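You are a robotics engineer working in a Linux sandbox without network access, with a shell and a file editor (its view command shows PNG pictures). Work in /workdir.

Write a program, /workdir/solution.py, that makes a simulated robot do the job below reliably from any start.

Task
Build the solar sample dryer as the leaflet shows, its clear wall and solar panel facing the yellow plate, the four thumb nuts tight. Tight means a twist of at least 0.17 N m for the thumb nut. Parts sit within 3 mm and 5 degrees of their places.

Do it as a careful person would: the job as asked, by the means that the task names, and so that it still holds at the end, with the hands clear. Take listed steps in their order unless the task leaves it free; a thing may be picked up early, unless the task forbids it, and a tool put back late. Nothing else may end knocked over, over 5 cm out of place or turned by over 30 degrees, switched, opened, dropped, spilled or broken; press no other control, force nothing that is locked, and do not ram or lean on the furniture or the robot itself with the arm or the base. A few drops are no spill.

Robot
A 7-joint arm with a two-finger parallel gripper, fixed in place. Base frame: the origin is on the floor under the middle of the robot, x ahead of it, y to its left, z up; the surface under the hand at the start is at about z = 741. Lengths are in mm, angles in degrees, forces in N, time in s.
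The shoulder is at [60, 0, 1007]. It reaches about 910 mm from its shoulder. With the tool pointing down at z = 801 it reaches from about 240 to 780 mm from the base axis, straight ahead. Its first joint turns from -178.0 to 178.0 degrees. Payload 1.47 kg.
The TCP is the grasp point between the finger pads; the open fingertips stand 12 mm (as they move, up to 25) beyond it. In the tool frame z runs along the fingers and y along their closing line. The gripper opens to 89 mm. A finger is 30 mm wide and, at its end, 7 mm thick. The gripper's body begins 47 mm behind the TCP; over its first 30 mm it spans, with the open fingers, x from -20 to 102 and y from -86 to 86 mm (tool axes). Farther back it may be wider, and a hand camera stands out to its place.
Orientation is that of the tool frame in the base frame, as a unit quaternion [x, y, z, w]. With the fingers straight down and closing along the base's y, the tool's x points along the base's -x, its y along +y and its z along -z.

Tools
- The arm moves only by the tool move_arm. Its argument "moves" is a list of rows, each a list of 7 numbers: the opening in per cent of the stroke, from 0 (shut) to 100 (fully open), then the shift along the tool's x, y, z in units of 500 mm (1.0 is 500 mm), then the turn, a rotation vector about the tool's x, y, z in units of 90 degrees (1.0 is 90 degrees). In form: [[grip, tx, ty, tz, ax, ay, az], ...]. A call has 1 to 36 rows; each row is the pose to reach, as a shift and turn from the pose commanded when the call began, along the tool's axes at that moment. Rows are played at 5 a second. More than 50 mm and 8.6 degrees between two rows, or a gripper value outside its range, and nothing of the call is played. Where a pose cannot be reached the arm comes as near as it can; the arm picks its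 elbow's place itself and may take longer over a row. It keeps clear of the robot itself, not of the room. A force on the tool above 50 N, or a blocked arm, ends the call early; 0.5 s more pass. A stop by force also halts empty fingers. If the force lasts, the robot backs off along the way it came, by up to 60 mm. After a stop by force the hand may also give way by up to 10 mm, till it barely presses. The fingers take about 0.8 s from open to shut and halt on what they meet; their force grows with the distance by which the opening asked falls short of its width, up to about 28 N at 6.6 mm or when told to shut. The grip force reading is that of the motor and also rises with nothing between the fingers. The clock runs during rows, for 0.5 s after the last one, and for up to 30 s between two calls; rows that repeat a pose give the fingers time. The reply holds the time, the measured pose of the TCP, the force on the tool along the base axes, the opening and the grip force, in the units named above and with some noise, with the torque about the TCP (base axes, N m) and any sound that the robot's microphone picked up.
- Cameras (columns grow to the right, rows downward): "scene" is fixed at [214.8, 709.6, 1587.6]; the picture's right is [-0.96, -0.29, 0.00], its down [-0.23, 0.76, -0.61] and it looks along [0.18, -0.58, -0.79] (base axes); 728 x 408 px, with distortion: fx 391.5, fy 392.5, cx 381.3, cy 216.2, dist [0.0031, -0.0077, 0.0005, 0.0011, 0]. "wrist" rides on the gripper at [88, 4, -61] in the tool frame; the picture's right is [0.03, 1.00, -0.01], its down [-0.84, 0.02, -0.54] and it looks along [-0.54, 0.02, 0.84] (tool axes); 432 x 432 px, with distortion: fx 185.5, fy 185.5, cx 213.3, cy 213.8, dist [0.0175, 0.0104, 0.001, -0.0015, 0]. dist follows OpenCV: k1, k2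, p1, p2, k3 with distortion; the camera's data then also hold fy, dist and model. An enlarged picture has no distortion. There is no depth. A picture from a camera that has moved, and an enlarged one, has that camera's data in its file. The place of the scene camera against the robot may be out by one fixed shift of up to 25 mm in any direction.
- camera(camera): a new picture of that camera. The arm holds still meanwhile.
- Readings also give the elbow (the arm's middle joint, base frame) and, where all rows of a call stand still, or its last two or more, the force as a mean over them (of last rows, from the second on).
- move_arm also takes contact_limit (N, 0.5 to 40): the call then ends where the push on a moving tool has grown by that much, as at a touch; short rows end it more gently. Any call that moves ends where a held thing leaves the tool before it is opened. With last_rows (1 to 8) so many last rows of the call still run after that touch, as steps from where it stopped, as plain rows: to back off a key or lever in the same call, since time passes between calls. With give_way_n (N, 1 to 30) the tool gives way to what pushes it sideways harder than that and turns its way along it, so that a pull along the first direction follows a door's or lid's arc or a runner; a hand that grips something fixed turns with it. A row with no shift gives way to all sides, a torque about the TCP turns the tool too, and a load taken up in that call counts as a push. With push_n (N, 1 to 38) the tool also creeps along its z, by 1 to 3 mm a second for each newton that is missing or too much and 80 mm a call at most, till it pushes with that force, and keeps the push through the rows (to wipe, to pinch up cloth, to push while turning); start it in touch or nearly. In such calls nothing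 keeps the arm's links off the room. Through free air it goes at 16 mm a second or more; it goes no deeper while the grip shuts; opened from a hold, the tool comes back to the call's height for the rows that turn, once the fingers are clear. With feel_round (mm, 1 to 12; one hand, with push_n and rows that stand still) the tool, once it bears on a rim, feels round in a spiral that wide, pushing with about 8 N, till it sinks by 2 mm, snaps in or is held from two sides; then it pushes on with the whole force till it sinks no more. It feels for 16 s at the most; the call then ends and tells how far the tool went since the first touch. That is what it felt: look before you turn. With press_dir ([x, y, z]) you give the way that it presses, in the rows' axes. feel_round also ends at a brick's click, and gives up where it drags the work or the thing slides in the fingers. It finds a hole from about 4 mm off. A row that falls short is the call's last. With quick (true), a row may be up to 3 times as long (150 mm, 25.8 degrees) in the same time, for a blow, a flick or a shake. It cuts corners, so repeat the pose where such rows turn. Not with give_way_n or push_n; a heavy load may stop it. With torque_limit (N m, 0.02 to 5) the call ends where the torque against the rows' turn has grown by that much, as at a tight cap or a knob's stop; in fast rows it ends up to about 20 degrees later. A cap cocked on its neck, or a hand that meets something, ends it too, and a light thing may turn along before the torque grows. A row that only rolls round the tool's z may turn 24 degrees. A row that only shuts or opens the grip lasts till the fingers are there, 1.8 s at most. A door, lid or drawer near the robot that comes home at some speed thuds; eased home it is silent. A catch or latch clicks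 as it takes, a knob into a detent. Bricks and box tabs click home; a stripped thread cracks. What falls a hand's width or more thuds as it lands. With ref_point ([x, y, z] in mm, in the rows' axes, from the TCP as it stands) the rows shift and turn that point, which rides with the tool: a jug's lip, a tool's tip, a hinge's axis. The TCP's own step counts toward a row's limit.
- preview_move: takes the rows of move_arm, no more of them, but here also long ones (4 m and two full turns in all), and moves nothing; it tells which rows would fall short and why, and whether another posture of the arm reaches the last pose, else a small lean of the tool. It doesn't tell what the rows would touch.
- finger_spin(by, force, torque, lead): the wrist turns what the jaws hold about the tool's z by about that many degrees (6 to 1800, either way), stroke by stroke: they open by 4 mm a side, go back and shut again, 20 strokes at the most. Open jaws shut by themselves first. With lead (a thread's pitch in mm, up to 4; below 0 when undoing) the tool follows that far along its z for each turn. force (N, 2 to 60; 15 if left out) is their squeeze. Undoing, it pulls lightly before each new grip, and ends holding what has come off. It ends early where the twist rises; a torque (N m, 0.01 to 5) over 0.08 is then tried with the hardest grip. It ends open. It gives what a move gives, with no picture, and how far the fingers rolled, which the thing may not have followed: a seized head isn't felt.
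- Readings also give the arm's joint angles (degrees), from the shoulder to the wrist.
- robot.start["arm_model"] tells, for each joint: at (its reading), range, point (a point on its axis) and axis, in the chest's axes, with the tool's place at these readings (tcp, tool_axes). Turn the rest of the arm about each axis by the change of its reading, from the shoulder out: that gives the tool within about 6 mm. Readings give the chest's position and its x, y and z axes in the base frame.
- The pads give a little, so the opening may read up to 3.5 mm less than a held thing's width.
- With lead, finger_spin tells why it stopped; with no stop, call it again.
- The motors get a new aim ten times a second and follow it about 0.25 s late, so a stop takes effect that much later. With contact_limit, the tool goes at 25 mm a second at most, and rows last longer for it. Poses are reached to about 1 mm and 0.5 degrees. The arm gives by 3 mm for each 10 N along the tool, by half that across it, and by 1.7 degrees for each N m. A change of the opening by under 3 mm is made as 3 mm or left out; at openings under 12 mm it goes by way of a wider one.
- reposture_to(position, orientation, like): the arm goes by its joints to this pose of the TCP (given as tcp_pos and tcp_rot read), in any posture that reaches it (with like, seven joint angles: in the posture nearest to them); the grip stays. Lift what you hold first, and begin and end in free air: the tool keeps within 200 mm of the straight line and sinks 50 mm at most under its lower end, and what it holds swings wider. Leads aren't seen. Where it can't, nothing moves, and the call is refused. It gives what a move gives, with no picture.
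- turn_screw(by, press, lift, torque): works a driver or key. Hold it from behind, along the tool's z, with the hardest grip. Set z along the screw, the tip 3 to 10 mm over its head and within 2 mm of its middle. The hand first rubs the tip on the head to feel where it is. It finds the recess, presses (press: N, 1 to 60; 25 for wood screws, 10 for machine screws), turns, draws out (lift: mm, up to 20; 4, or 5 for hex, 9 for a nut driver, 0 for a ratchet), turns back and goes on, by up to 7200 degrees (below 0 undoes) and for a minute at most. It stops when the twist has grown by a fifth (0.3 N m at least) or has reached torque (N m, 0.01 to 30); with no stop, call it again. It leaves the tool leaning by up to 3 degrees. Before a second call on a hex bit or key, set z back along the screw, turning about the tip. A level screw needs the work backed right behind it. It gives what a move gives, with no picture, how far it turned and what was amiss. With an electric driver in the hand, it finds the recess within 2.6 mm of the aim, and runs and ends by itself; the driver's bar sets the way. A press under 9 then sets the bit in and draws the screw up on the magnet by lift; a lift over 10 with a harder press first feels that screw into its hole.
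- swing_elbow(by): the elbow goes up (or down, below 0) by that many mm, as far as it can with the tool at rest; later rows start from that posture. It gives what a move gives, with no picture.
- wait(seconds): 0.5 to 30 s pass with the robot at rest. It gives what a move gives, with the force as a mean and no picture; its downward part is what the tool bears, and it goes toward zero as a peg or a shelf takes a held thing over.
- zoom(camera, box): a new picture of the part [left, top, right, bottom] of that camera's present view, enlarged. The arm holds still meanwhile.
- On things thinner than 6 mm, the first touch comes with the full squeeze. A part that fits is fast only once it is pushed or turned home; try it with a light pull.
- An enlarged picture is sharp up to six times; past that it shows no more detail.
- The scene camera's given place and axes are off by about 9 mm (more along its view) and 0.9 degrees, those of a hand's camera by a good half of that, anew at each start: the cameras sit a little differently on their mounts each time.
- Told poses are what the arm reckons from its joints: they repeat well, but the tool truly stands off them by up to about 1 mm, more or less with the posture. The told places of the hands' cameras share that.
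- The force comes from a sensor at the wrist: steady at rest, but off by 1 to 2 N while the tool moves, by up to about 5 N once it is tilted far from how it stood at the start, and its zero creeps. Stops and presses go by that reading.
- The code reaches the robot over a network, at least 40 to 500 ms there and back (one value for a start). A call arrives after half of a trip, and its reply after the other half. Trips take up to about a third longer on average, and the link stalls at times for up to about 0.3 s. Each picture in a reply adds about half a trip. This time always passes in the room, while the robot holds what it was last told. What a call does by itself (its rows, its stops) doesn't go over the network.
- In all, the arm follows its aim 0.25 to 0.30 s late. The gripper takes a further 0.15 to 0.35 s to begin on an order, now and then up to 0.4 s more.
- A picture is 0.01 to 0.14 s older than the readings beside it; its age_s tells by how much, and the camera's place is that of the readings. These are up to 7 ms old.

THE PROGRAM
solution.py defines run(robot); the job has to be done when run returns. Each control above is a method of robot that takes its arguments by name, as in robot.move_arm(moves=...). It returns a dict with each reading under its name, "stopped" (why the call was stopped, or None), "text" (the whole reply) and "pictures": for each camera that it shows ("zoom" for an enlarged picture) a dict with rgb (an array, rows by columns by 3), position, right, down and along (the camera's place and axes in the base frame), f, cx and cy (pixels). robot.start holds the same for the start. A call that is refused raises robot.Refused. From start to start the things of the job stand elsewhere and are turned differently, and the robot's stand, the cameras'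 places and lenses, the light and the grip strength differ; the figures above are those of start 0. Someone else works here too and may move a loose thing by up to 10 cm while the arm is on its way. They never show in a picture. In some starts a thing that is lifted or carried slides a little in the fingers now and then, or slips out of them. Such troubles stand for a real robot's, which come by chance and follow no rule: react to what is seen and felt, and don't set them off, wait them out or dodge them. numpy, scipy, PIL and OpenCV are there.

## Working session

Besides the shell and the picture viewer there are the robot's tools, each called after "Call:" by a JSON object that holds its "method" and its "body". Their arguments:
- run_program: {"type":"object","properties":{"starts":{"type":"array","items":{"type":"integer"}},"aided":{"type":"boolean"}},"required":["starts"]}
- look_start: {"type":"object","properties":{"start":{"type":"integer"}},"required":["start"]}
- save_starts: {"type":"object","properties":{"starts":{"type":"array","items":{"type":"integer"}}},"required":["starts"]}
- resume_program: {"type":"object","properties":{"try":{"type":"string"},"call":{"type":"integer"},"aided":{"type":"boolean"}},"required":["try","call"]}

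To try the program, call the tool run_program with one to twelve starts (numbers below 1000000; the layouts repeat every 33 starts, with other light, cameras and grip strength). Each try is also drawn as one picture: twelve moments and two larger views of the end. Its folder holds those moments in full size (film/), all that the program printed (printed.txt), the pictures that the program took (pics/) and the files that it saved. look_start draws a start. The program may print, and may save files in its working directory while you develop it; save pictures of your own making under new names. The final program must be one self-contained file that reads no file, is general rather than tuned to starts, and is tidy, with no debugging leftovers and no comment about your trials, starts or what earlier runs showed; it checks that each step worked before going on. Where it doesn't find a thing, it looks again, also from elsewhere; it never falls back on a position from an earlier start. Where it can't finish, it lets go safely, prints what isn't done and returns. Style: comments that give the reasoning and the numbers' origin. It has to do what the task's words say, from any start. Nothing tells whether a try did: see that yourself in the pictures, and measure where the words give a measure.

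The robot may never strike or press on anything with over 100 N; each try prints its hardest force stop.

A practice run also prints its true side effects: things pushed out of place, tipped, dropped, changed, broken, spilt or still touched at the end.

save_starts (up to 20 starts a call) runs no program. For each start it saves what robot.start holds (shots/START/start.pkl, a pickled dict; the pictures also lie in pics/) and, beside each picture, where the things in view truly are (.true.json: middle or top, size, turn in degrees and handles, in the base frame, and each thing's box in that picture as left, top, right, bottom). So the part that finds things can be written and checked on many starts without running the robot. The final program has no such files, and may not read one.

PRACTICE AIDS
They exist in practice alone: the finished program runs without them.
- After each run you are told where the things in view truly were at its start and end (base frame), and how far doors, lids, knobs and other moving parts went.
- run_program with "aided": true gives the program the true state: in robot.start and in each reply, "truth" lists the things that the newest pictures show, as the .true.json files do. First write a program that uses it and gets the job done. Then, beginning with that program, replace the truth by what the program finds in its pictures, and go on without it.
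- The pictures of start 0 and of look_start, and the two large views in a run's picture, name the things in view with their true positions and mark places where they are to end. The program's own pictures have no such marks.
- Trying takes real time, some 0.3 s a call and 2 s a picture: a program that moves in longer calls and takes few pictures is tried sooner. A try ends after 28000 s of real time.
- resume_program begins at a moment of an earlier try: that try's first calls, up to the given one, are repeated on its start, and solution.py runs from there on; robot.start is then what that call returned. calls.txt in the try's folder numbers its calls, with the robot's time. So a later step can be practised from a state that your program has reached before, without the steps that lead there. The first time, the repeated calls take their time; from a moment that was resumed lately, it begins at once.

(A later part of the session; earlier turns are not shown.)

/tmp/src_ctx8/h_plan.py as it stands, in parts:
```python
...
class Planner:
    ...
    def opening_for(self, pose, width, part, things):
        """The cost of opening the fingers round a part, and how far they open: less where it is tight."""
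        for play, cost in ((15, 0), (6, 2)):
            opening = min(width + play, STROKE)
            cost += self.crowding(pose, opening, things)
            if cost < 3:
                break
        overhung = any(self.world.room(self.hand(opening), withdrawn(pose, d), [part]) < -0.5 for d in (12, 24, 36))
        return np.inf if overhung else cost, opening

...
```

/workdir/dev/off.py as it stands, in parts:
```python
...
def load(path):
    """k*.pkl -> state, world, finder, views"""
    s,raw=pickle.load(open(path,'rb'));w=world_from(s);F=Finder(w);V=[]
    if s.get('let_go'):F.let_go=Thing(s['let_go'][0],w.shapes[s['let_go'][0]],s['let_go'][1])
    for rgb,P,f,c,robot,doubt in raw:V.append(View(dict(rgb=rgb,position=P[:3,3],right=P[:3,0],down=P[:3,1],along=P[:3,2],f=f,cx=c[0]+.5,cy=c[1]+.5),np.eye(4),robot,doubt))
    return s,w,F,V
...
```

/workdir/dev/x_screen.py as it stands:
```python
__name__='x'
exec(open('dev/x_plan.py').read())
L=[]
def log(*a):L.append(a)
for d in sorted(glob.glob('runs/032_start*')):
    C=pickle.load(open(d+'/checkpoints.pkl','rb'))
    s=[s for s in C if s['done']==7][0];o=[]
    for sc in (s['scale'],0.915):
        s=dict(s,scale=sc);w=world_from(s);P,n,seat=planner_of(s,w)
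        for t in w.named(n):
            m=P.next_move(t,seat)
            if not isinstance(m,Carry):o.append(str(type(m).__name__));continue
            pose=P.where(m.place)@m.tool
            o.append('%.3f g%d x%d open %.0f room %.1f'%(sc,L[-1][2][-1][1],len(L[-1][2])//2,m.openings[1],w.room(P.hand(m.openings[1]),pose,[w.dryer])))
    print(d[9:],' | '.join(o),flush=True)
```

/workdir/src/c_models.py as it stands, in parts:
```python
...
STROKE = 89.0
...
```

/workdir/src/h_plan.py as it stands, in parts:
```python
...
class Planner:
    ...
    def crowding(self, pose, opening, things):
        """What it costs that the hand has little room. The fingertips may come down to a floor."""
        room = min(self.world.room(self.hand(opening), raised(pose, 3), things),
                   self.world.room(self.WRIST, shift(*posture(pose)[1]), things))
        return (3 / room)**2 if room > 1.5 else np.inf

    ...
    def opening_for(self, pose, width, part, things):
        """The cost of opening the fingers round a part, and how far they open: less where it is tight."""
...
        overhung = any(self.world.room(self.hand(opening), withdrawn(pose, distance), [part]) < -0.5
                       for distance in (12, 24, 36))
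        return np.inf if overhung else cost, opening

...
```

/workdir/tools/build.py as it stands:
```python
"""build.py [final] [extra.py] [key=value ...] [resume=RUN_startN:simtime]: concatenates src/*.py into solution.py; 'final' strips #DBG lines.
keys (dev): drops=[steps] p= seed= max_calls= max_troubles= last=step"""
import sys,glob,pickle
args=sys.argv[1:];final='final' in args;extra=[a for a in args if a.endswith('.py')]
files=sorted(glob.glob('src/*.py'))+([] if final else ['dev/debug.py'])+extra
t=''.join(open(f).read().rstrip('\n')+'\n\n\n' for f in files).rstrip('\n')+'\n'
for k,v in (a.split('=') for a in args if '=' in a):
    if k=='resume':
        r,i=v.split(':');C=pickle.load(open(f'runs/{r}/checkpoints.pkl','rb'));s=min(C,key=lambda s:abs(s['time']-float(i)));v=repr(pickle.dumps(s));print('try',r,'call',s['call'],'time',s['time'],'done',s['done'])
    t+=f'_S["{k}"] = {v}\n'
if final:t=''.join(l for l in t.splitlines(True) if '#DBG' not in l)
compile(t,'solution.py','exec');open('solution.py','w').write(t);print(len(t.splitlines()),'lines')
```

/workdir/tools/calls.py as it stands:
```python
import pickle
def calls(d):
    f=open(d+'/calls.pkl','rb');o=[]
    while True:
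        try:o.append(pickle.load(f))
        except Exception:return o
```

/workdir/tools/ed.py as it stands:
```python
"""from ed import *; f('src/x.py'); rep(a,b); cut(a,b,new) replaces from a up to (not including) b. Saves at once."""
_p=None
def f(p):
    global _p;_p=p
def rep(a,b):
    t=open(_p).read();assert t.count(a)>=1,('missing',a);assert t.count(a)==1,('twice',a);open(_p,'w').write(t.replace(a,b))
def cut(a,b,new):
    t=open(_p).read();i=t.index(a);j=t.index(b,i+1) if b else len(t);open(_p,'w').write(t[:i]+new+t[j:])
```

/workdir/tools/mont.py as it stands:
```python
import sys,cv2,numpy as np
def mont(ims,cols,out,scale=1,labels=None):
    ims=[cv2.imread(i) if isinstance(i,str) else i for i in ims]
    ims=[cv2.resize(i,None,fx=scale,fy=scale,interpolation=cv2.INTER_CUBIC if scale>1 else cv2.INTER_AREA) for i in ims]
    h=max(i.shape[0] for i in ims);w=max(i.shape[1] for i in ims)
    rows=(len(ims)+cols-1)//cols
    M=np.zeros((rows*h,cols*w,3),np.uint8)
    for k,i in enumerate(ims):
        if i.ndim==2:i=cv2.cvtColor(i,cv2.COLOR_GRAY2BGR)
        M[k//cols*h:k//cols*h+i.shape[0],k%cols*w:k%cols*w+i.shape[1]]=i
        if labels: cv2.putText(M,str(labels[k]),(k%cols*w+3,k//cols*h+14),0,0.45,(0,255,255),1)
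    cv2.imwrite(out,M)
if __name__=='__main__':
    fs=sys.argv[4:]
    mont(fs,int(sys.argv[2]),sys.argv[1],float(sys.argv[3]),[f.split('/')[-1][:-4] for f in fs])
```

```bash
cd /workdir && grep -n "0.39" src/c_models.py && PYTHONPATH=tools python - <<'EOF'
from ed import *
f('src/h_plan.py')
rep('''        for play, cost in ((15, 0), (6, 2)):
            opening = min(width + play, STROKE)
            cost += self.crowding(pose, opening, things)
            if cost < 3:
                break
''','''        cost, opening = np.inf, width
        for play, risk in ((15, 0), (10, 0.7), (6, 2)):
            if risk < cost:
                option = min(width + play, STROKE)
                cost, opening = min((cost, opening), (risk + self.crowding(pose, option, things), option))
''')
EOF
P=runs/033_start24/pics; for k in 368 370 389 391; do cut -c1-40 $P/${k}_zoom.json; echo; done; python tools/mont.py v/c9_24r.png 3 0.9 $P/368_zoom.png $P/370_zoom.png $P/381_zoom.png $P/389_zoom.png $P/391_zoom.png $P/386_zoom.png; timeout 500 python dev/x_screen.py
```

```text
96:           "panel": [(0, -0.92, 0.39), (0, 0.77, 0.63), -PANEL_FACE[:3, 2],  # the faces of its convex hull
126:               (20, (10, 54 + 0.39 * opening), (-92, tip - 62))]
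{"position": [689.3, 186.9, 934.2], "rig

{"position": [715.2, 149.5, 849.2], "rig

{"position": [759.0, 256.6, 934.1], "rig

{"position": [784.2, 219.4, 849.3], "rig

start133 0.944 g39 x1 open 52 room 4.0 | 0.944 g39 x1 open 52 room 4.0 | 0.915 g39 x1 open 46 room 4.0 | 0.915 g39 x1 open 46 room 4.0
start134 0.997 g26 x1 open 54 room 7.6 | 0.997 g31 x1 open 54 room 5.7 | 0.915 g26 x1 open 46 room 4.0 | 0.915 g31 x1 open 46 room 4.0
start136 0.935 g26 x1 open 52 room 3.4 | 0.935 g26 x1 open 52 room 3.4 | 0.915 g26 x1 open 46 room 4.0 | 0.915 g26 x1 open 46 room 4.0
start139 0.947 g39 x1 open 53 room 4.2 | 0.947 g39 x2 open 26 room 11.2 | 0.915 g39 x1 open 46 room 4.0 | 0.915 g105 x1 open 20 room 0.9
start140 0.995 g26 x1 open 54 room 7.4 | 0.995 g1 x1 open 18 room 1.8 | 0.915 g26 x1 open 46 room 4.0 | 0.915 g118 x1 open 20 room 0.9
start142 0.929 g28 x1 open 52 room 3.0 | 0.929 g26 x1 open 52 room 3.0 | 0.915 g28 x1 open 46 room 4.0 | 0.915 g26 x1 open 46 room 4.0
start143 0.996 g26 x1 open 54 room 7.5 | 0.996 g26 x1 open 54 room 7.5 | 0.915 g26 x1 open 46 room 4.0 | 0.915 g26 x1 open 46 room 4.0
start144 0.941 g26 x1 open 52 room 3.8 | 0.941 g26 x1 open 52 room 3.8 | 0.915 g26 x1 open 46 room 4.0 | 0.915 g26 x1 open 46 room 4.0
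start146 0.931 g39 x1 open 52 room 3.1 | 0.931 g39 x1 open 52 room 3.1 | 0.915 g26 x1 open 46 room 4.0 | 0.915 g26 x1 open 46 room 4.0
start147 0.969 g39 x1 open 53 room 5.7 | 0.969 g39 x1 open 53 room 5.7 | 0.915 g39 x1 open 46 room 4.0 | 0.915 g39 x1 open 46 room 4.0
start148 0.939 g39 x1 open 52 room 3.7 | 0.939 g40 x1 open 52 room 3.7 | 0.915 g39 x1 open 46 room 4.0 | 0.915 g40 x1 open 46 room 4.0
start150 0.978 g26 x1 open 54 room 6.3 | 0.978 g26 x1 open 54 room 6.3 | 0.915 g26 x1 open 46 room 4.0 | 0.915 g26 x1 open 46 room 4.0
```

View /workdir/v/c9_24r.png

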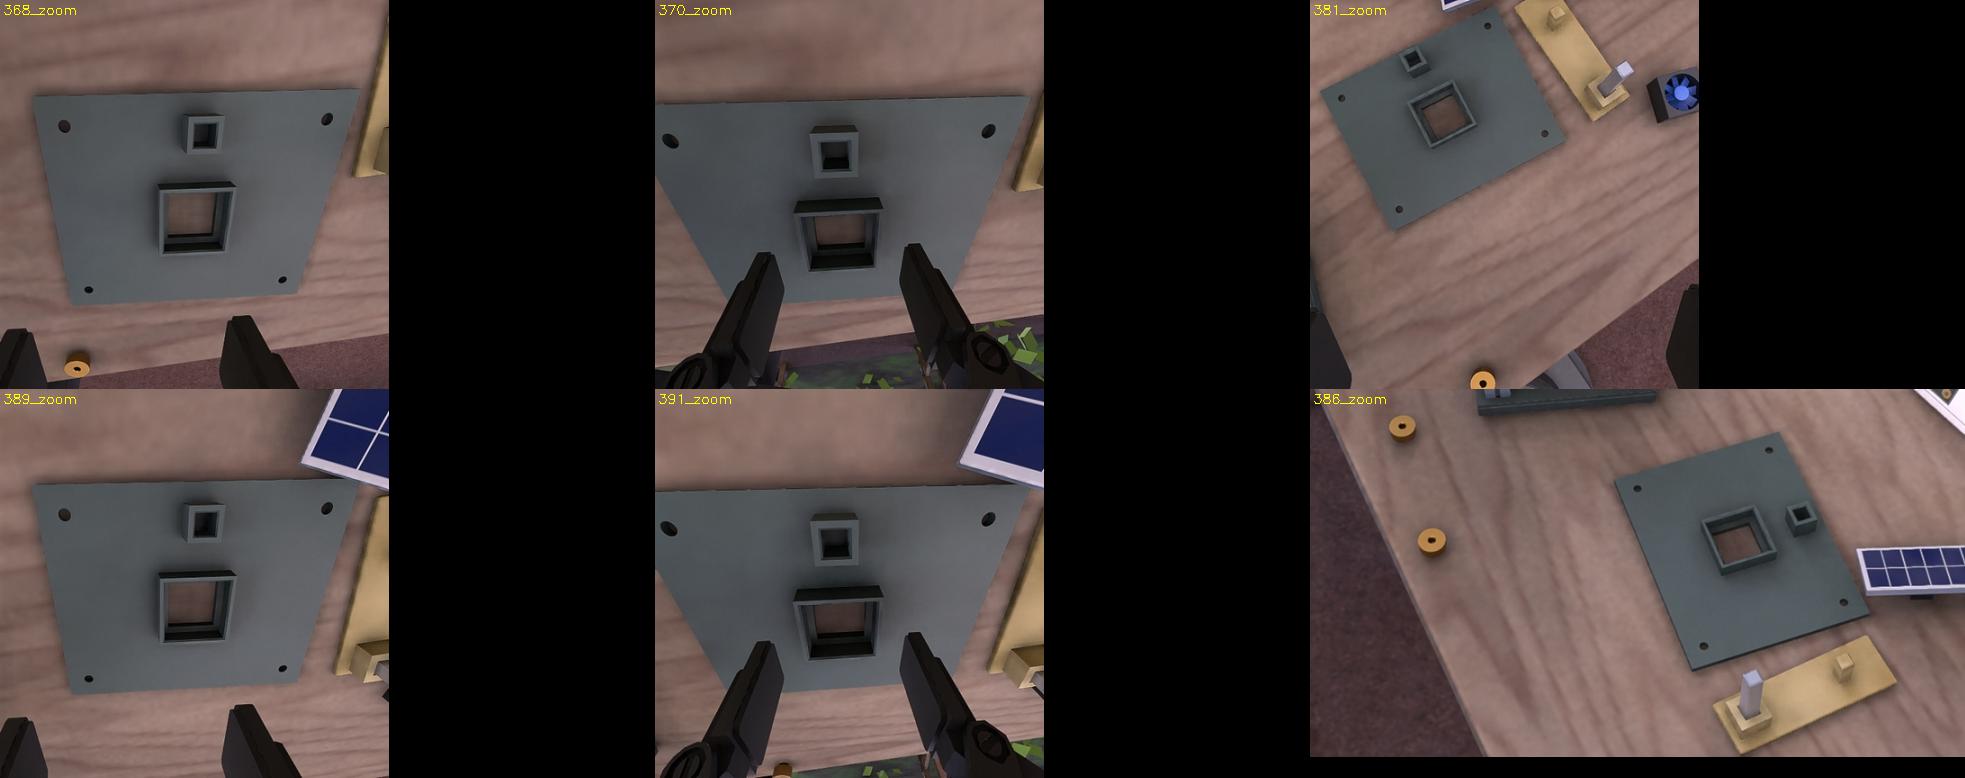

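```bash
cd /workdir && cat dev/t_rec2.py; cat dev/off.py | head -8; python -c "
import pickle,collections;D=pickle.load(open('data/drops.pkl','rb'));print(len(D))"
```

```text
"""t_rec2.py case numbers | all part nparts: iterate the planner with toy physics for settling."""
import sys;I=sys.argv[1:];sys.argv=['a']
exec(open('dev/drops.py').read().split("log=lambda")[0]);exec("D="+open('dev/t_rec.py').read().split("if __name__=='__main__':\n  C")[0].split("\nD=")[1])
L=[];log=lambda *a:L.append(a);ok=tot=0
for i in (range(int(I[1]),len(D),int(I[2])) if I[0]=='all' else map(int,I)):
    w,p,t,seat=case(i);t0=time.time();s='';d='r%.0f tilt %.0f'%(bearing_of(t.middle)[1],angle_between(t.pose[:3,2],UP))
    for _ in range(9):
        m=p.next_move(t,seat)
        if m is None:s+=' NONE';break
        if isinstance(m,Shove):s+='R' if m.cost==3 else 's';m.thing.pose=fall(w,m.thing,raised(m.poses[-1],1),0*UP);s+='N'*(m.thing is not t)
        else:
            s+='c'
            if m.place.host=='base':ok+=1;break
            t.pose=p.where(m.place) if m.place.host else fall(w,t,p.where(m.place),0*UP)
    else:s+=' LOOP'
    tot+=1
    if I[0]!='all' or set(s)!={'c'} or time.time()-t0>20:print(i,t.name,d,s,'%.0fs'%(time.time()-t0),flush=True)
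print(ok,tot)
import glob,sys,pickle,time
sys.path.insert(0,'tools')
from mont import mont
from calls import calls
exec(compile(''.join(open(f).read() for f in sorted(glob.glob('src/*.py'))+['dev/debug.py']),'all','exec'))
NAMES={'grooved post':'post','drying screen':'screen','dryer roof':'roof','dryer fan':'fan','square mast':'mast','solar panel':'panel','thumb nut':'nut','dryer base':'base'}
def load(path):
    """k*.pkl -> state, world, finder, views"""
590
```

```bash
cd /workdir && export OMP_NUM_THREADS=1 OPENBLAS_NUM_THREADS=1; (timeout 2400 python dev/t_rec2.py all 0 6 > /tmp/rec_a.txt 2>&1 &); timeout 2400 python dev/t_rec2.py all 3 6 > /tmp/rec_b.txt 2>&1; while pgrep -f "t_rec2.py all 0" >/dev/null; do sleep 5; done; cat /tmp/rec_?.txt
```

```text
Still running in the background as job /tmp/bash_jobs.1000/e0f0a7dbaec1 (pid 28685).
```

```bash
cat /tmp/rec_?.txt; cd /workdir; grep -n "def case" -A14 dev/t_rec.py; cat dev/t_draw.py | head -20
```

```text
54 fan r627 tilt 180 scc 72s
72 louvred wall r631 tilt 53 sssssssss LOOP 395s
132 louvred wall r670 tilt 105  NONE 1s
252 louvred wall r628 tilt 35 sscc 78s
258 clear wall r592 tilt 91 scc 5s
330 post r484 tilt 90 scc 72s
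420 black wall r600 tilt 90 scc 22s
510 louvred wall r589 tilt 27 ssccc 34s
97 99
69 black wall r748 tilt 104 s NONE 2s
99 black wall r552 tilt 90 ssssss NONE 27s
147 mast r607 tilt 90 sc 18s
219 black wall r687 tilt 43 sccc 18s
237 mast r709 tilt 90 c 34s
363 black wall r586 tilt 106 sccc 5s
417 post r358 tilt 90 sc 67s
483 louvred wall r510 tilt 114 sc 10s
513 louvred wall r503 tilt 114 ssccc 42s
567 post r479 tilt 90 sc 82s
96 98
6:def case(i):
7-    n,k,th,P=D[i];w=world_of(n);base=w.dryer
8-    for st in STEPS[:k]:base.shape=base.shape.joined(w.shapes[st[0]],scaled(st[1],w.scale))
9-    w.things=[base]+[Thing(a,w.shapes[a],b) for a,b in th if a!='base'];p=Planner(world_of(n),Cam());p.world=w
10-    t=Thing(STEPS[k][0],w.shapes[STEPS[k][0]],P);w.things.append(t);return w,p,t,seat_of(w,STEPS[k])
11-def draw(w,t,hand=None,name='v/case.png',sz=420):
12-    ims=[]
13-    for e in ([0,-1,900],unit((t.middle-SHOULDER)*[1,1,0])@turn(z=130)[:3,:3]*700+[0,0,450]):
14-        e=t.middle+e;z=unit(t.middle-e);x=unit(np.cross(z,UP));y=np.cross(z,x);im=np.full((sz,sz,3),235,np.uint8);F=[]
15-        for bs,c in [(o.boxes,(60,60,230) if o is t else (150,160,150)) for o in w.things]+[(hand or [],(230,150,60))]+[([box(120,120,(700,1000),shift(60))],(90,90,90))]:
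16-            for fr,h in bs:
17-                for ax in range(3):
18-                    for s in(-1,1):
19-                        a,u,v=np.roll(np.eye(3),-ax,0);nu,nv=(int(np.ceil(q@h/12)) for q in(u,v))
20-                        if fr[:3,ax]*s@(e-apply(fr,s*a*h))<0:continue
import sys;I=sys.argv[1:];sys.argv=['a']
exec(open('dev/t_rec.py').read().split("if __name__=='__main__':\n  C")[0])
fs=[]
for i in map(int,I):
    w,p,t,seat=case(i);fs.append(f'v/c{i}.png');draw(w,t,None,fs[-1],300)
import subprocess;subprocess.run(['python','tools/mont.py','v/a.jpg','3','1']+fs)
```

```bash
cd /workdir && python tools/build.py "drops=list(range(18))" p=0.1 seed=4 max_calls=1800 max_troubles=10
```

```text
2481 lines
```

Call:
{"method": "run_program", "body": {"starts": [53,54,55,56,57,58,59,60,61,62,63,64], "aided": true}}

```text
start 53: the program ran to its end; ended at 1786 s after 620 calls; force stops 0; side effects: none; picture: runs/035_start53/film.png
truly, at the start (base frame, mm): dryer base middle [443.0, 52.0, 796.0], turned 86.0 degrees; grooved post middle [660.0, -125.0, 779.0], turned 3.0 degrees; grooved post middle [557.0, -434.0, 779.0], turned -140.0 degrees; grooved post middle [534.0, -93.0, 779.0], turned -95.0 degrees; grooved post middle [575.0, -68.0, 779.0], turned -11.0 degrees; louvred wall middle [467.0, 290.0, 780.0], turned -82.0 degrees; louvred wall middle [502.0, 292.0, 780.0], turned -82.0 degrees; clear wall middle [572.0, 305.0, 780.0], turned -82.0 degrees; black wall middle [537.0, 300.0, 780.0], turned -82.0 degrees; drying screen middle [342.0, 241.0, 751.0], turned -157.0 degrees; drying screen middle [355.0, 446.0, 751.0], turned -51.0 degrees; dryer roof middle [394.0, -181.0, 746.0], turned -3.0 degrees; dryer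 fan middle [796.0, -243.0, 747.0], turned 174.0 degrees; square mast middle [504.0, -381.0, 775.0], turned -82.0 degrees; solar panel middle [698.0, -213.0, 755.0], turned 115.0 degrees; thumb nut middle [320.0, -31.0, 740.0], turned 52.0 degrees
truly, at the end (base frame, mm): dryer base middle [443.0, 53.0, 796.0], turned 86.0 degrees; grooved post middle [501.0, -35.0, 796.0], turned -4.0 degrees; grooved post middle [513.0, 132.0, 796.0], turned -94.0 degrees; grooved post middle [385.0, 141.0, 796.0], turned -93.0 degrees; grooved post middle [373.0, -25.0, 796.0], turned -94.0 degrees; louvred wall middle [449.0, 137.0, 798.0], turned 176.0 degrees; black wall middle [379.0, 58.0, 798.0], turned -94.0 degrees; dryer roof middle [443.0, 53.0, 855.0], turned 86.0 degrees; dryer fan middle [444.0, 53.0, 862.0], turned 176.0 degrees; square mast middle [385.0, 58.0, 885.0], turned -4.0 degrees; solar panel middle [386.0, 57.0, 927.0], turned 86.0 degrees; thumb nut middle [373.0, -26.0, 855.0], turned -28.0 degrees; thumb nut middle [385.0, 141.0, 855.0], turned 129.0 degrees; thumb nut middle [513.0, 131.0, 855.0], turned -143.0 degrees; thumb nut middle [500.0, -35.0, 855.0], turned 1.0 degrees

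start 54: the program ran to its end; ended at 1259 s after 625 calls; force stops 0; side effects: none; picture: runs/035_start54/film.png
truly, at the start (base frame, mm): dryer base middle [482.0, 180.0, 798.0], turned -160.0 degrees; grooved post middle [679.0, 95.0, 781.0], turned 114.0 degrees; grooved post middle [856.0, 52.0, 781.0], turned -44.0 degrees; grooved post middle [614.0, 302.0, 781.0], turned -89.0 degrees; grooved post middle [619.0, 242.0, 781.0], turned -78.0 degrees; louvred wall middle [456.0, 373.0, 782.0], turned -60.0 degrees; louvred wall middle [486.0, 390.0, 782.0], turned -60.0 degrees; clear wall middle [517.0, 408.0, 782.0], turned -60.0 degrees; black wall middle [547.0, 426.0, 782.0], turned -60.0 degrees; drying screen middle [327.0, 344.0, 753.0], turned -75.0 degrees; drying screen middle [190.0, 543.0, 753.0], turned -136.0 degrees; dryer roof middle [597.0, -120.0, 747.0], turned 130.0 degrees; dryer fan middle [638.0, -325.0, 748.0], turned -103.0 degrees; square mast middle [746.0, -234.0, 777.0], turned -60.0 degrees; solar panel middle [770.0, -95.0, 757.0], turned -63.0 degrees; thumb nut middle [248.0, 282.0, 742.0], turned -168.0 degrees
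truly, at the end (base frame, mm): dryer base middle [482.0, 181.0, 798.0], turned -160.0 degrees; grooved post middle [582.0, 150.0, 798.0], turned 20.0 degrees; grooved post middle [382.0, 211.0, 798.0], turned 110.0 degrees; grooved post middle [538.0, 270.0, 798.0], turned -70.0 degrees; grooved post middle [426.0, 93.0, 798.0], turned -69.0 degrees; louvred wall middle [456.0, 373.0, 782.0], turned -60.0 degrees; louvred wall middle [486.0, 390.0, 782.0], turned -60.0 degrees; clear wall middle [517.0, 408.0, 782.0], turned -60.0 degrees; black wall middle [473.0, 183.0, 758.0], turned -35.0 degrees; drying screen middle [318.0, 379.0, 753.0], turned -75.0 degrees; drying screen middle [190.0, 543.0, 753.0], turned -136.0 degrees; dryer roof middle [597.0, -120.0, 747.0], turned 130.0 degrees; dryer fan middle [638.0, -325.0, 748.0], turned -103.0 degrees; square mast middle [746.0, -234.0, 777.0], turned -60.0 degrees; solar panel middle [770.0, -95.0, 757.0], turned -63.0 degrees; thumb nut middle [248.0, 282.0, 742.0], turned -168.0 degrees

start 55: the program ran to its end; ended at 2403 s after 879 calls; force stops 0; side effects: none; picture: runs/035_start55/film.png
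truly, at the start (base frame, mm): dryer base middle [484.0, -56.0, 809.0], turned -72.0 degrees; grooved post middle [528.0, -344.0, 793.0], turned 61.0 degrees; grooved post middle [575.0, -262.0, 793.0], turned 21.0 degrees; grooved post middle [600.0, -317.0, 793.0], turned -9.0 degrees; grooved post middle [605.0, -165.0, 793.0], turned -174.0 degrees; louvred wall middle [527.0, 178.0, 793.0], turned -92.0 degrees; louvred wall middle [562.0, 177.0, 793.0], turned -92.0 degrees; clear wall middle [597.0, 176.0, 793.0], turned -92.0 degrees; black wall middle [632.0, 175.0, 793.0], turned -92.0 degrees; drying screen middle [382.0, 160.0, 765.0], turned -166.0 degrees; drying screen middle [450.0, 395.0, 765.0], turned 54.0 degrees; dryer roof middle [398.0, -308.0, 759.0], turned -103.0 degrees; dryer fan middle [522.0, -566.0, 760.0], turned -145.0 degrees; square mast middle [475.0, -478.0, 789.0], turned -85.0 degrees; solar panel middle [348.0, -484.0, 768.0], turned -150.0 degrees; thumb nut middle [646.0, -41.0, 753.0], turned -99.0 degrees
truly, at the end (base frame, mm): dryer base middle [483.0, -55.0, 809.0], turned -72.0 degrees; grooved post middle [397.0, 3.0, 809.0], turned 108.0 degrees; grooved post middle [449.0, -153.0, 809.0], turned 17.0 degrees; grooved post middle [568.0, -114.0, 809.0], turned -162.0 degrees; louvred wall middle [508.0, -134.0, 811.0], turned -162.0 degrees; clear wall middle [423.0, -75.0, 811.0], turned 108.0 degrees; drying screen middle [483.0, -55.0, 786.0], turned 108.0 degrees; drying screen middle [483.0, -55.0, 823.0], turned -72.0 degrees; dryer roof middle [483.0, -55.0, 868.0], turned -72.0 degrees; dryer fan middle [483.0, -55.0, 875.0], turned -72.0 degrees; square mast middle [539.0, -38.0, 897.0], turned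 18.0 degrees; solar panel middle [537.0, -38.0, 938.0], turned -72.0 degrees; thumb nut middle [568.0, -114.0, 868.0], turned 113.0 degrees; thumb nut middle [397.0, 3.0, 868.0], turned -58.0 degrees; thumb nut middle [449.0, -153.0, 868.0], turned 88.0 degrees; thumb nut middle [517.0, 43.0, 868.0], turned -163.0 degrees

start 56: the program ran to its end; ended at 2087 s after 717 calls; force stops 0; side effects: none; picture: runs/035_start56/film.png
truly, at the start (base frame, mm): dryer base middle [481.0, 166.0, 796.0], turned -111.0 degrees; grooved post middle [336.0, -29.0, 779.0], turned -66.0 degrees; grooved post middle [652.0, 114.0, 779.0], turned 116.0 degrees; grooved post middle [613.0, 9.0, 779.0], turned 92.0 degrees; grooved post middle [790.0, -8.0, 779.0], turned 94.0 degrees; louvred wall middle [474.0, 421.0, 780.0], turned -79.0 degrees; louvred wall middle [506.0, 428.0, 780.0], turned -79.0 degrees; clear wall middle [541.0, 435.0, 780.0], turned -79.0 degrees; black wall middle [575.0, 442.0, 780.0], turned -79.0 degrees; drying screen middle [338.0, 333.0, 752.0], turned -82.0 degrees; drying screen middle [448.0, 612.0, 752.0], turned -157.0 degrees; dryer roof middle [466.0, -114.0, 746.0], turned 128.0 degrees; dryer fan middle [778.0, -165.0, 747.0], turned 53.0 degrees; square mast middle [549.0, -247.0, 775.0], turned -79.0 degrees; solar panel middle [601.0, -316.0, 755.0], turned -171.0 degrees; thumb nut middle [593.0, 337.0, 740.0], turned -91.0 degrees
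truly, at the end (base frame, mm): dryer base middle [480.0, 166.0, 796.0], turned -111.0 degrees; grooved post middle [450.0, 267.0, 796.0], turned -21.0 degrees; grooved post middle [569.0, 221.0, 796.0], turned 160.0 degrees; grooved post middle [390.0, 111.0, 796.0], turned -21.0 degrees; clear wall middle [420.0, 190.0, 798.0], turned -111.0 degrees; drying screen middle [480.0, 166.0, 773.0], turned -111.0 degrees; drying screen middle [479.0, 166.0, 810.0], turned -111.0 degrees; dryer roof middle [480.0, 167.0, 855.0], turned -111.0 degrees; dryer fan middle [480.0, 167.0, 862.0], turned 69.0 degrees; square mast middle [535.0, 146.0, 885.0], turned -111.0 degrees; solar panel middle [534.0, 147.0, 926.0], turned -111.0 degrees; thumb nut middle [510.0, 66.0, 855.0], turned -143.0 degrees; thumb nut middle [569.0, 221.0, 855.0], turned -90.0 degrees; thumb nut middle [450.0, 267.0, 855.0], turned 140.0 degrees; thumb nut middle [391.0, 111.0, 855.0], turned 64.0 degrees

start 57: the program ran to its end; ended at 1739 s after 619 calls; force stops 0; side effects: none; picture: runs/035_start57/film.png
truly, at the start (base frame, mm): dryer base middle [497.0, 359.0, 794.0], turned -69.0 degrees; grooved post middle [662.0, 382.0, 778.0], turned -160.0 degrees; grooved post middle [406.0, 264.0, 778.0], turned -49.0 degrees; grooved post middle [530.0, 205.0, 778.0], turned -101.0 degrees; grooved post middle [754.0, 182.0, 778.0], turned 170.0 degrees; louvred wall middle [358.0, 551.0, 778.0], turned -49.0 degrees; louvred wall middle [383.0, 573.0, 778.0], turned -49.0 degrees; clear wall middle [409.0, 596.0, 778.0], turned -49.0 degrees; black wall middle [435.0, 619.0, 778.0], turned -49.0 degrees; drying screen middle [230.0, 503.0, 750.0], turned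 42.0 degrees; drying screen middle [190.0, 694.0, 750.0], turned 8.0 degrees; dryer roof middle [645.0, 97.0, 745.0], turned -56.0 degrees; dryer fan middle [763.0, -63.0, 746.0], turned 22.0 degrees; square mast middle [759.0, 11.0, 774.0], turned -49.0 degrees; solar panel middle [871.0, 168.0, 754.0], turned -163.0 degrees; thumb nut middle [614.0, 427.0, 739.0], turned 12.0 degrees
truly, at the end (base frame, mm): dryer base middle [497.0, 360.0, 794.0], turned -69.0 degrees; grooved post middle [526.0, 458.0, 794.0], turned -68.0 degrees; grooved post middle [410.0, 413.0, 794.0], turned -68.0 degrees; grooved post middle [469.0, 262.0, 794.0], turned -159.0 degrees; clear wall middle [439.0, 338.0, 795.0], turned -69.0 degrees; drying screen middle [498.0, 360.0, 772.0], turned -69.0 degrees; drying screen middle [498.0, 361.0, 808.0], turned 111.0 degrees; dryer roof middle [497.0, 361.0, 852.0], turned -69.0 degrees; dryer fan middle [498.0, 360.0, 859.0], turned 21.0 degrees; square mast middle [551.0, 381.0, 881.0], turned 111.0 degrees; solar panel middle [550.0, 381.0, 921.0], turned -68.0 degrees; thumb nut middle [584.0, 306.0, 852.0], turned -93.0 degrees; thumb nut middle [526.0, 458.0, 852.0], turned -98.0 degrees; thumb nut middle [468.0, 261.0, 852.0], turned 132.0 degrees; thumb nut middle [410.0, 413.0, 852.0], turned 53.0 degrees

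start 58: the program ran to its end; ended at 1881 s after 591 calls; force stops 0; side effects: none; picture: runs/035_start58/film.png
truly, at the start (base frame, mm): dryer base middle [394.0, 362.0, 803.0], turned -30.0 degrees; grooved post middle [264.0, 411.0, 787.0], turned 43.0 degrees; grooved post middle [683.0, 366.0, 787.0], turned -165.0 degrees; grooved post middle [761.0, 320.0, 787.0], turned -172.0 degrees; grooved post middle [590.0, 315.0, 787.0], turned 83.0 degrees; louvred wall middle [214.0, 531.0, 787.0], turned -37.0 degrees; louvred wall middle [235.0, 558.0, 787.0], turned -37.0 degrees; clear wall middle [276.0, 612.0, 787.0], turned 143.0 degrees; black wall middle [255.0, 585.0, 787.0], turned 143.0 degrees; drying screen middle [162.0, 376.0, 760.0], turned -38.0 degrees; drying screen middle [73.0, 699.0, 760.0], turned -135.0 degrees; dryer roof middle [533.0, 172.0, 754.0], turned -42.0 degrees; dryer fan middle [854.0, 215.0, 755.0], turned 152.0 degrees; square mast middle [715.0, 82.0, 783.0], turned -37.0 degrees; solar panel middle [636.0, 74.0, 763.0], turned -133.0 degrees; thumb nut middle [353.0, 239.0, 749.0], turned 32.0 degrees
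truly, at the end (base frame, mm): dryer base middle [394.0, 362.0, 803.0], turned -30.0 degrees; grooved post middle [294.0, 349.0, 803.0], turned -120.0 degrees; grooved post middle [433.0, 268.0, 803.0], turned -120.0 degrees; grooved post middle [495.0, 374.0, 803.0], turned 150.0 degrees; louvred wall middle [464.0, 320.0, 804.0], turned 60.0 degrees; clear wall middle [364.0, 308.0, 804.0], turned -31.0 degrees; drying screen middle [394.0, 362.0, 817.0], turned 150.0 degrees; dryer roof middle [394.0, 361.0, 860.0], turned -31.0 degrees; dryer fan middle [394.0, 361.0, 867.0], turned -30.0 degrees; square mast middle [423.0, 410.0, 889.0], turned 60.0 degrees; solar panel middle [422.0, 410.0, 929.0], turned -30.0 degrees; thumb nut middle [355.0, 455.0, 860.0], turned 128.0 degrees; thumb nut middle [293.0, 349.0, 860.0], turned 41.0 degrees; thumb nut middle [433.0, 268.0, 860.0], turned -159.0 degrees; thumb nut middle [494.0, 375.0, 860.0], turned -142.0 degrees

start 59: the program ran to its end; ended at 1923 s after 649 calls; force stops 0; side effects: none; picture: runs/035_start59/film.png
truly, at the start (base frame, mm): dryer base middle [432.0, 253.0, 810.0], turned -38.0 degrees; grooved post middle [641.0, 78.0, 794.0], turned 38.0 degrees; grooved post middle [502.0, 423.0, 794.0], turned -109.0 degrees; grooved post middle [677.0, 304.0, 794.0], turned -150.0 degrees; grooved post middle [748.0, 82.0, 794.0], turned 138.0 degrees; louvred wall middle [292.0, 472.0, 795.0], turned -44.0 degrees; louvred wall middle [316.0, 496.0, 795.0], turned -44.0 degrees; clear wall middle [339.0, 521.0, 795.0], turned -44.0 degrees; black wall middle [363.0, 545.0, 795.0], turned -44.0 degrees; drying screen middle [256.0, 374.0, 767.0], turned -68.0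 degrees; drying screen middle [2.0, 578.0, 767.0], turned -79.0 degrees; dryer roof middle [559.0, 10.0, 762.0], turned -44.0 degrees; dryer fan middle [688.0, -50.0, 763.0], turned -47.0 degrees; square mast middle [748.0, -13.0, 790.0], turned -36.0 degrees; solar panel middle [782.0, -74.0, 771.0], turned 34.0 degrees; thumb nut middle [298.0, 191.0, 756.0], turned -75.0 degrees
truly, at the end (base frame, mm): dryer base middle [432.0, 253.0, 810.0], turned -38.0 degrees; grooved post middle [330.0, 254.0, 810.0], turned 51.0 degrees; grooved post middle [532.0, 252.0, 810.0], turned -129.0 degrees; grooved post middle [457.0, 155.0, 810.0], turned 143.0 degrees; louvred wall middle [495.0, 203.0, 812.0], turned -128.0 degrees; clear wall middle [394.0, 204.0, 812.0], turned -38.0 degrees; drying screen middle [431.0, 253.0, 788.0], turned -38.0 degrees; drying screen middle [431.0, 253.0, 824.0], turned 142.0 degrees; dryer roof middle [431.0, 252.0, 867.0], turned -38.0 degrees; dryer fan middle [431.0, 253.0, 874.0], turned -38.0 degrees; square mast middle [466.0, 297.0, 896.0], turned 52.0 degrees; solar panel middle [465.0, 296.0, 936.0], turned -38.0 degrees; thumb nut middle [406.0, 351.0, 867.0], turned -121.0 degrees; thumb nut middle [330.0, 254.0, 867.0], turned 16.0 degrees; thumb nut middle [457.0, 155.0, 867.0], turned 88.0 degrees; thumb nut middle [533.0, 252.0, 867.0], turned -21.0 degrees

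start 60: the program ran to its end; ended at 1572 s after 613 calls; force stops 0; side effects: none; picture: runs/035_start60/film.png
truly, at the start (base frame, mm): dryer base middle [561.0, -5.0, 802.0], turned 175.0 degrees; grooved post middle [313.0, -91.0, 785.0], turned -61.0 degrees; grooved post middle [493.0, -262.0, 785.0], turned -7.0 degrees; grooved post middle [598.0, -302.0, 785.0], turned -145.0 degrees; grooved post middle [518.0, -161.0, 785.0], turned -91.0 degrees; louvred wall middle [525.0, 176.0, 786.0], turned -95.0 degrees; louvred wall middle [560.0, 173.0, 786.0], turned -95.0 degrees; clear wall middle [595.0, 170.0, 786.0], turned -95.0 degrees; black wall middle [629.0, 167.0, 786.0], turned -95.0 degrees; drying screen middle [369.0, 180.0, 757.0], turned 86.0 degrees; drying screen middle [490.0, 412.0, 757.0], turned 86.0 degrees; dryer roof middle [384.0, -368.0, 751.0], turned 176.0 degrees; dryer fan middle [349.0, -223.0, 752.0], turned -167.0 degrees; square mast middle [415.0, -488.0, 781.0], turned -95.0 degrees; solar panel middle [554.0, -555.0, 761.0], turned 20.0 degrees; thumb nut middle [472.0, 252.0, 746.0], turned -133.0 degrees
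truly, at the end (base frame, mm): dryer base middle [561.0, -6.0, 802.0], turned 175.0 degrees; grooved post middle [485.0, 65.0, 802.0], turned -5.0 degrees; grooved post middle [649.0, 51.0, 802.0], turned -6.0 degrees; grooved post middle [473.0, -61.0, 802.0], turned -95.0 degrees; louvred wall middle [479.0, 1.0, 803.0], turned 85.0 degrees; clear wall middle [568.0, 58.0, 803.0], turned 175.0 degrees; drying screen middle [562.0, -5.0, 779.0], turned 175.0 degrees; drying screen middle [562.0, -5.0, 816.0], turned -5.0 degrees; dryer roof middle [562.0, -6.0, 861.0], turned 175.0 degrees; dryer fan middle [562.0, -5.0, 867.0], turned -95.0 degrees; square mast middle [557.0, -64.0, 890.0], turned -5.0 degrees; solar panel middle [557.0, -63.0, 931.0], turned 176.0 degrees; thumb nut middle [484.0, 65.0, 860.0], turned 101.0 degrees; thumb nut middle [649.0, 50.0, 860.0], turned -77.0 degrees; thumb nut middle [473.0, -62.0, 861.0], turned 130.0 degrees; thumb nut middle [638.0, -76.0, 861.0], turned 20.0 degrees

start 61: the program ran to its end; ended at 2066 s after 826 calls; force stops 0; side effects: none; picture: runs/035_start61/film.png
truly, at the start (base frame, mm): dryer base middle [399.0, 370.0, 810.0], turned -40.0 degrees; grooved post middle [374.0, 200.0, 793.0], turned 40.0 degrees; grooved post middle [774.0, 265.0, 793.0], turned -36.0 degrees; grooved post middle [577.0, 341.0, 793.0], turned 107.0 degrees; grooved post middle [316.0, 287.0, 793.0], turned 71.0 degrees; louvred wall middle [240.0, 588.0, 794.0], turned -49.0 degrees; louvred wall middle [266.0, 611.0, 794.0], turned -49.0 degrees; clear wall middle [318.0, 658.0, 794.0], turned -49.0 degrees; black wall middle [292.0, 634.0, 794.0], turned -49.0 degrees; drying screen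 middle [142.0, 472.0, 765.0], turned 73.0 degrees; drying screen middle [-8.0, 655.0, 765.0], turned -136.0 degrees; dryer roof middle [514.0, 134.0, 760.0], turned -52.0 degrees; dryer fan middle [545.0, 419.0, 760.0], turned 87.0 degrees; square mast middle [640.0, 48.0, 789.0], turned -49.0 degrees; solar panel middle [707.0, 228.0, 769.0], turned 118.0 degrees; thumb nut middle [203.0, 342.0, 754.0], turned -104.0 degrees
truly, at the end (base frame, mm): dryer base middle [399.0, 370.0, 810.0], turned -40.0 degrees; grooved post middle [295.0, 375.0, 810.0], turned 49.0 degrees; grooved post middle [421.0, 269.0, 810.0], turned -40.0 degrees; grooved post middle [377.0, 472.0, 810.0], turned 51.0 degrees; louvred wall middle [335.0, 423.0, 811.0], turned -130.0 degrees; drying screen middle [400.0, 368.0, 824.0], turned 140.0 degrees; dryer roof middle [399.0, 371.0, 868.0], turned -40.0 degrees; dryer fan middle [400.0, 371.0, 875.0], turned -130.0 degrees; square mast middle [437.0, 415.0, 898.0], turned -40.0 degrees; solar panel middle [436.0, 414.0, 939.0], turned -40.0 degrees; thumb nut middle [295.0, 375.0, 868.0], turned 169.0 degrees; thumb nut middle [377.0, 472.0, 868.0], turned -147.0 degrees; thumb nut middle [422.0, 269.0, 868.0], turned 123.0 degrees; thumb nut middle [503.0, 365.0, 868.0], turned 34.0 degrees

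start 62: the program ran to its end; ended at 1894 s after 633 calls; force stops 0; side effects: none; picture: runs/035_start62/film.png
truly, at the start (base frame, mm): dryer base middle [504.0, 333.0, 803.0], turned -59.0 degrees; grooved post middle [330.0, 243.0, 787.0], turned -157.0 degrees; grooved post middle [444.0, 194.0, 787.0], turned 2.0 degrees; grooved post middle [568.0, 457.0, 787.0], turned 119.0 degrees; grooved post middle [682.0, 369.0, 787.0], turned 57.0 degrees; louvred wall middle [345.0, 560.0, 787.0], turned -53.0 degrees; louvred wall middle [372.0, 580.0, 787.0], turned -53.0 degrees; clear wall middle [426.0, 620.0, 787.0], turned 127.0 degrees; black wall middle [399.0, 600.0, 787.0], turned 127.0 degrees; drying screen middle [261.0, 431.0, 760.0], turned -179.0 degrees; drying screen middle [262.0, 757.0, 760.0], turned 174.0 degrees; dryer roof middle [559.0, 72.0, 754.0], turned -140.0 degrees; dryer fan middle [685.0, 288.0, 755.0], turned -135.0 degrees; square mast middle [700.0, -11.0, 783.0], turned -53.0 degrees; solar panel middle [781.0, 96.0, 763.0], turned 7.0 degrees; thumb nut middle [414.0, 131.0, 748.0], turned -19.0 degrees
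truly, at the end (base frame, mm): dryer base middle [504.0, 333.0, 803.0], turned -59.0 degrees; grooved post middle [410.0, 370.0, 803.0], turned -147.0 degrees; grooved post middle [493.0, 233.0, 803.0], turned 31.0 degrees; grooved post middle [515.0, 433.0, 803.0], turned 121.0 degrees; louvred wall middle [463.0, 402.0, 804.0], turned -149.0 degrees; clear wall middle [452.0, 301.0, 804.0], turned 121.0 degrees; drying screen middle [504.0, 334.0, 780.0], turned 121.0 degrees; drying screen middle [504.0, 334.0, 816.0], turned 121.0 degrees; dryer roof middle [504.0, 334.0, 859.0], turned -59.0 degrees; dryer fan middle [504.0, 334.0, 866.0], turned -149.0 degrees; square mast middle [552.0, 363.0, 888.0], turned 121.0 degrees; solar panel middle [551.0, 362.0, 928.0], turned -59.0 degrees; thumb nut middle [492.0, 233.0, 859.0], turned 58.0 degrees; thumb nut middle [410.0, 370.0, 859.0], turned -150.0 degrees; thumb nut middle [515.0, 433.0, 859.0], turned -165.0 degrees; thumb nut middle [597.0, 296.0, 859.0], turned -57.0 degrees

start 63: the program ran to its end; ended at 1666 s after 567 calls; force stops 0; side effects: none; picture: runs/035_start63/film.png
truly, at the start (base frame, mm): dryer base middle [327.0, 422.0, 805.0], turned -50.0 degrees; grooved post middle [496.0, 329.0, 789.0], turned 80.0 degrees; grooved post middle [613.0, 426.0, 789.0], turned 33.0 degrees; grooved post middle [579.0, 255.0, 789.0], turned -15.0 degrees; grooved post middle [461.0, 486.0, 789.0], turned 21.0 degrees; louvred wall middle [180.0, 573.0, 790.0], turned -45.0 degrees; louvred wall middle [204.0, 596.0, 790.0], turned -45.0 degrees; clear wall middle [227.0, 620.0, 790.0], turned -45.0 degrees; black wall middle [251.0, 643.0, 790.0], turned -45.0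 degrees; drying screen middle [137.0, 363.0, 763.0], turned 143.0 degrees; drying screen middle [-31.0, 629.0, 763.0], turned 117.0 degrees; dryer roof middle [448.0, 123.0, 757.0], turned -58.0 degrees; dryer fan middle [529.0, -14.0, 758.0], turned -104.0 degrees; square mast middle [612.0, 57.0, 786.0], turned -45.0 degrees; solar panel middle [710.0, 61.0, 766.0], turned -58.0 degrees; thumb nut middle [308.0, 262.0, 752.0], turned 131.0 degrees
truly, at the end (base frame, mm): dryer base middle [327.0, 422.0, 805.0], turned -50.0 degrees; grooved post middle [230.0, 442.0, 805.0], turned 40.0 degrees; grooved post middle [332.0, 322.0, 805.0], turned 40.0 degrees; grooved post middle [425.0, 401.0, 805.0], turned 40.0 degrees; louvred wall middle [379.0, 361.0, 807.0], turned -140.0 degrees; clear wall middle [282.0, 382.0, 807.0], turned -50.0 degrees; drying screen middle [328.0, 422.0, 783.0], turned 130.0 degrees; drying screen middle [328.0, 421.0, 819.0], turned 130.0 degrees; dryer roof middle [327.0, 422.0, 861.0], turned -50.0 degrees; dryer fan middle [328.0, 422.0, 868.0], turned -50.0 degrees; square mast middle [370.0, 458.0, 890.0], turned -50.0 degrees; solar panel middle [369.0, 457.0, 929.0], turned -50.0 degrees; thumb nut middle [322.0, 521.0, 861.0], turned 52.0 degrees; thumb nut middle [230.0, 443.0, 861.0], turned -76.0 degrees; thumb nut middle [332.0, 322.0, 861.0], turned 69.0 degrees; thumb nut middle [424.0, 401.0, 861.0], turned 44.0 degrees

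start 64: the program ran to its end; ended at 2237 s after 776 calls; force stops 0; side effects: none; picture: runs/035_start64/film.png
truly, at the start (base frame, mm): dryer base middle [526.0, 408.0, 806.0], turned -56.0 degrees; grooved post middle [668.0, 157.0, 789.0], turned -180.0 degrees; grooved post middle [584.0, -116.0, 789.0], turned 122.0 degrees; grooved post middle [657.0, 212.0, 789.0], turned -60.0 degrees; grooved post middle [795.0, 91.0, 789.0], turned 19.0 degrees; louvred wall middle [338.0, 534.0, 790.0], turned -57.0 degrees; louvred wall middle [369.0, 553.0, 790.0], turned -57.0 degrees; clear wall middle [399.0, 573.0, 790.0], turned -57.0 degrees; black wall middle [429.0, 592.0, 790.0], turned -57.0 degrees; drying screen middle [305.0, 368.0, 761.0], turned 1.0 degrees; drying screen middle [150.0, 539.0, 761.0], turned -56.0 degrees; dryer roof middle [487.0, 12.0, 755.0], turned 118.0 degrees; dryer fan middle [670.0, 287.0, 756.0], turned -28.0 degrees; square mast middle [665.0, -35.0, 785.0], turned -68.0 degrees; solar panel middle [794.0, -33.0, 764.0], turned 172.0 degrees; thumb nut middle [368.0, 248.0, 749.0], turned 140.0 degrees
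truly, at the end (base frame, mm): dryer base middle [526.0, 408.0, 806.0], turned -56.0 degrees; grooved post middle [519.0, 302.0, 806.0], turned 123.0 degrees; grooved post middle [627.0, 374.0, 806.0], turned -56.0 degrees; grooved post middle [424.0, 443.0, 806.0], turned 34.0 degrees; louvred wall middle [572.0, 338.0, 808.0], turned -146.0 degrees; clear wall middle [472.0, 373.0, 808.0], turned -56.0 degrees; drying screen middle [527.0, 410.0, 783.0], turned -56.0 degrees; drying screen middle [526.0, 409.0, 821.0], turned -56.0 degrees; dryer roof middle [526.0, 409.0, 867.0], turned -57.0 degrees; dryer fan middle [526.0, 409.0, 873.0], turned 34.0 degrees; square mast middle [575.0, 442.0, 897.0], turned -56.0 degrees; solar panel middle [574.0, 442.0, 939.0], turned -55.0 degrees; thumb nut middle [532.0, 515.0, 867.0], turned -3.0 degrees; thumb nut middle [425.0, 443.0, 867.0], turned 104.0 degrees; thumb nut middle [627.0, 374.0, 866.0], turned -148.0 degrees; thumb nut middle [519.0, 302.0, 866.0], turned 119.0 degrees
```

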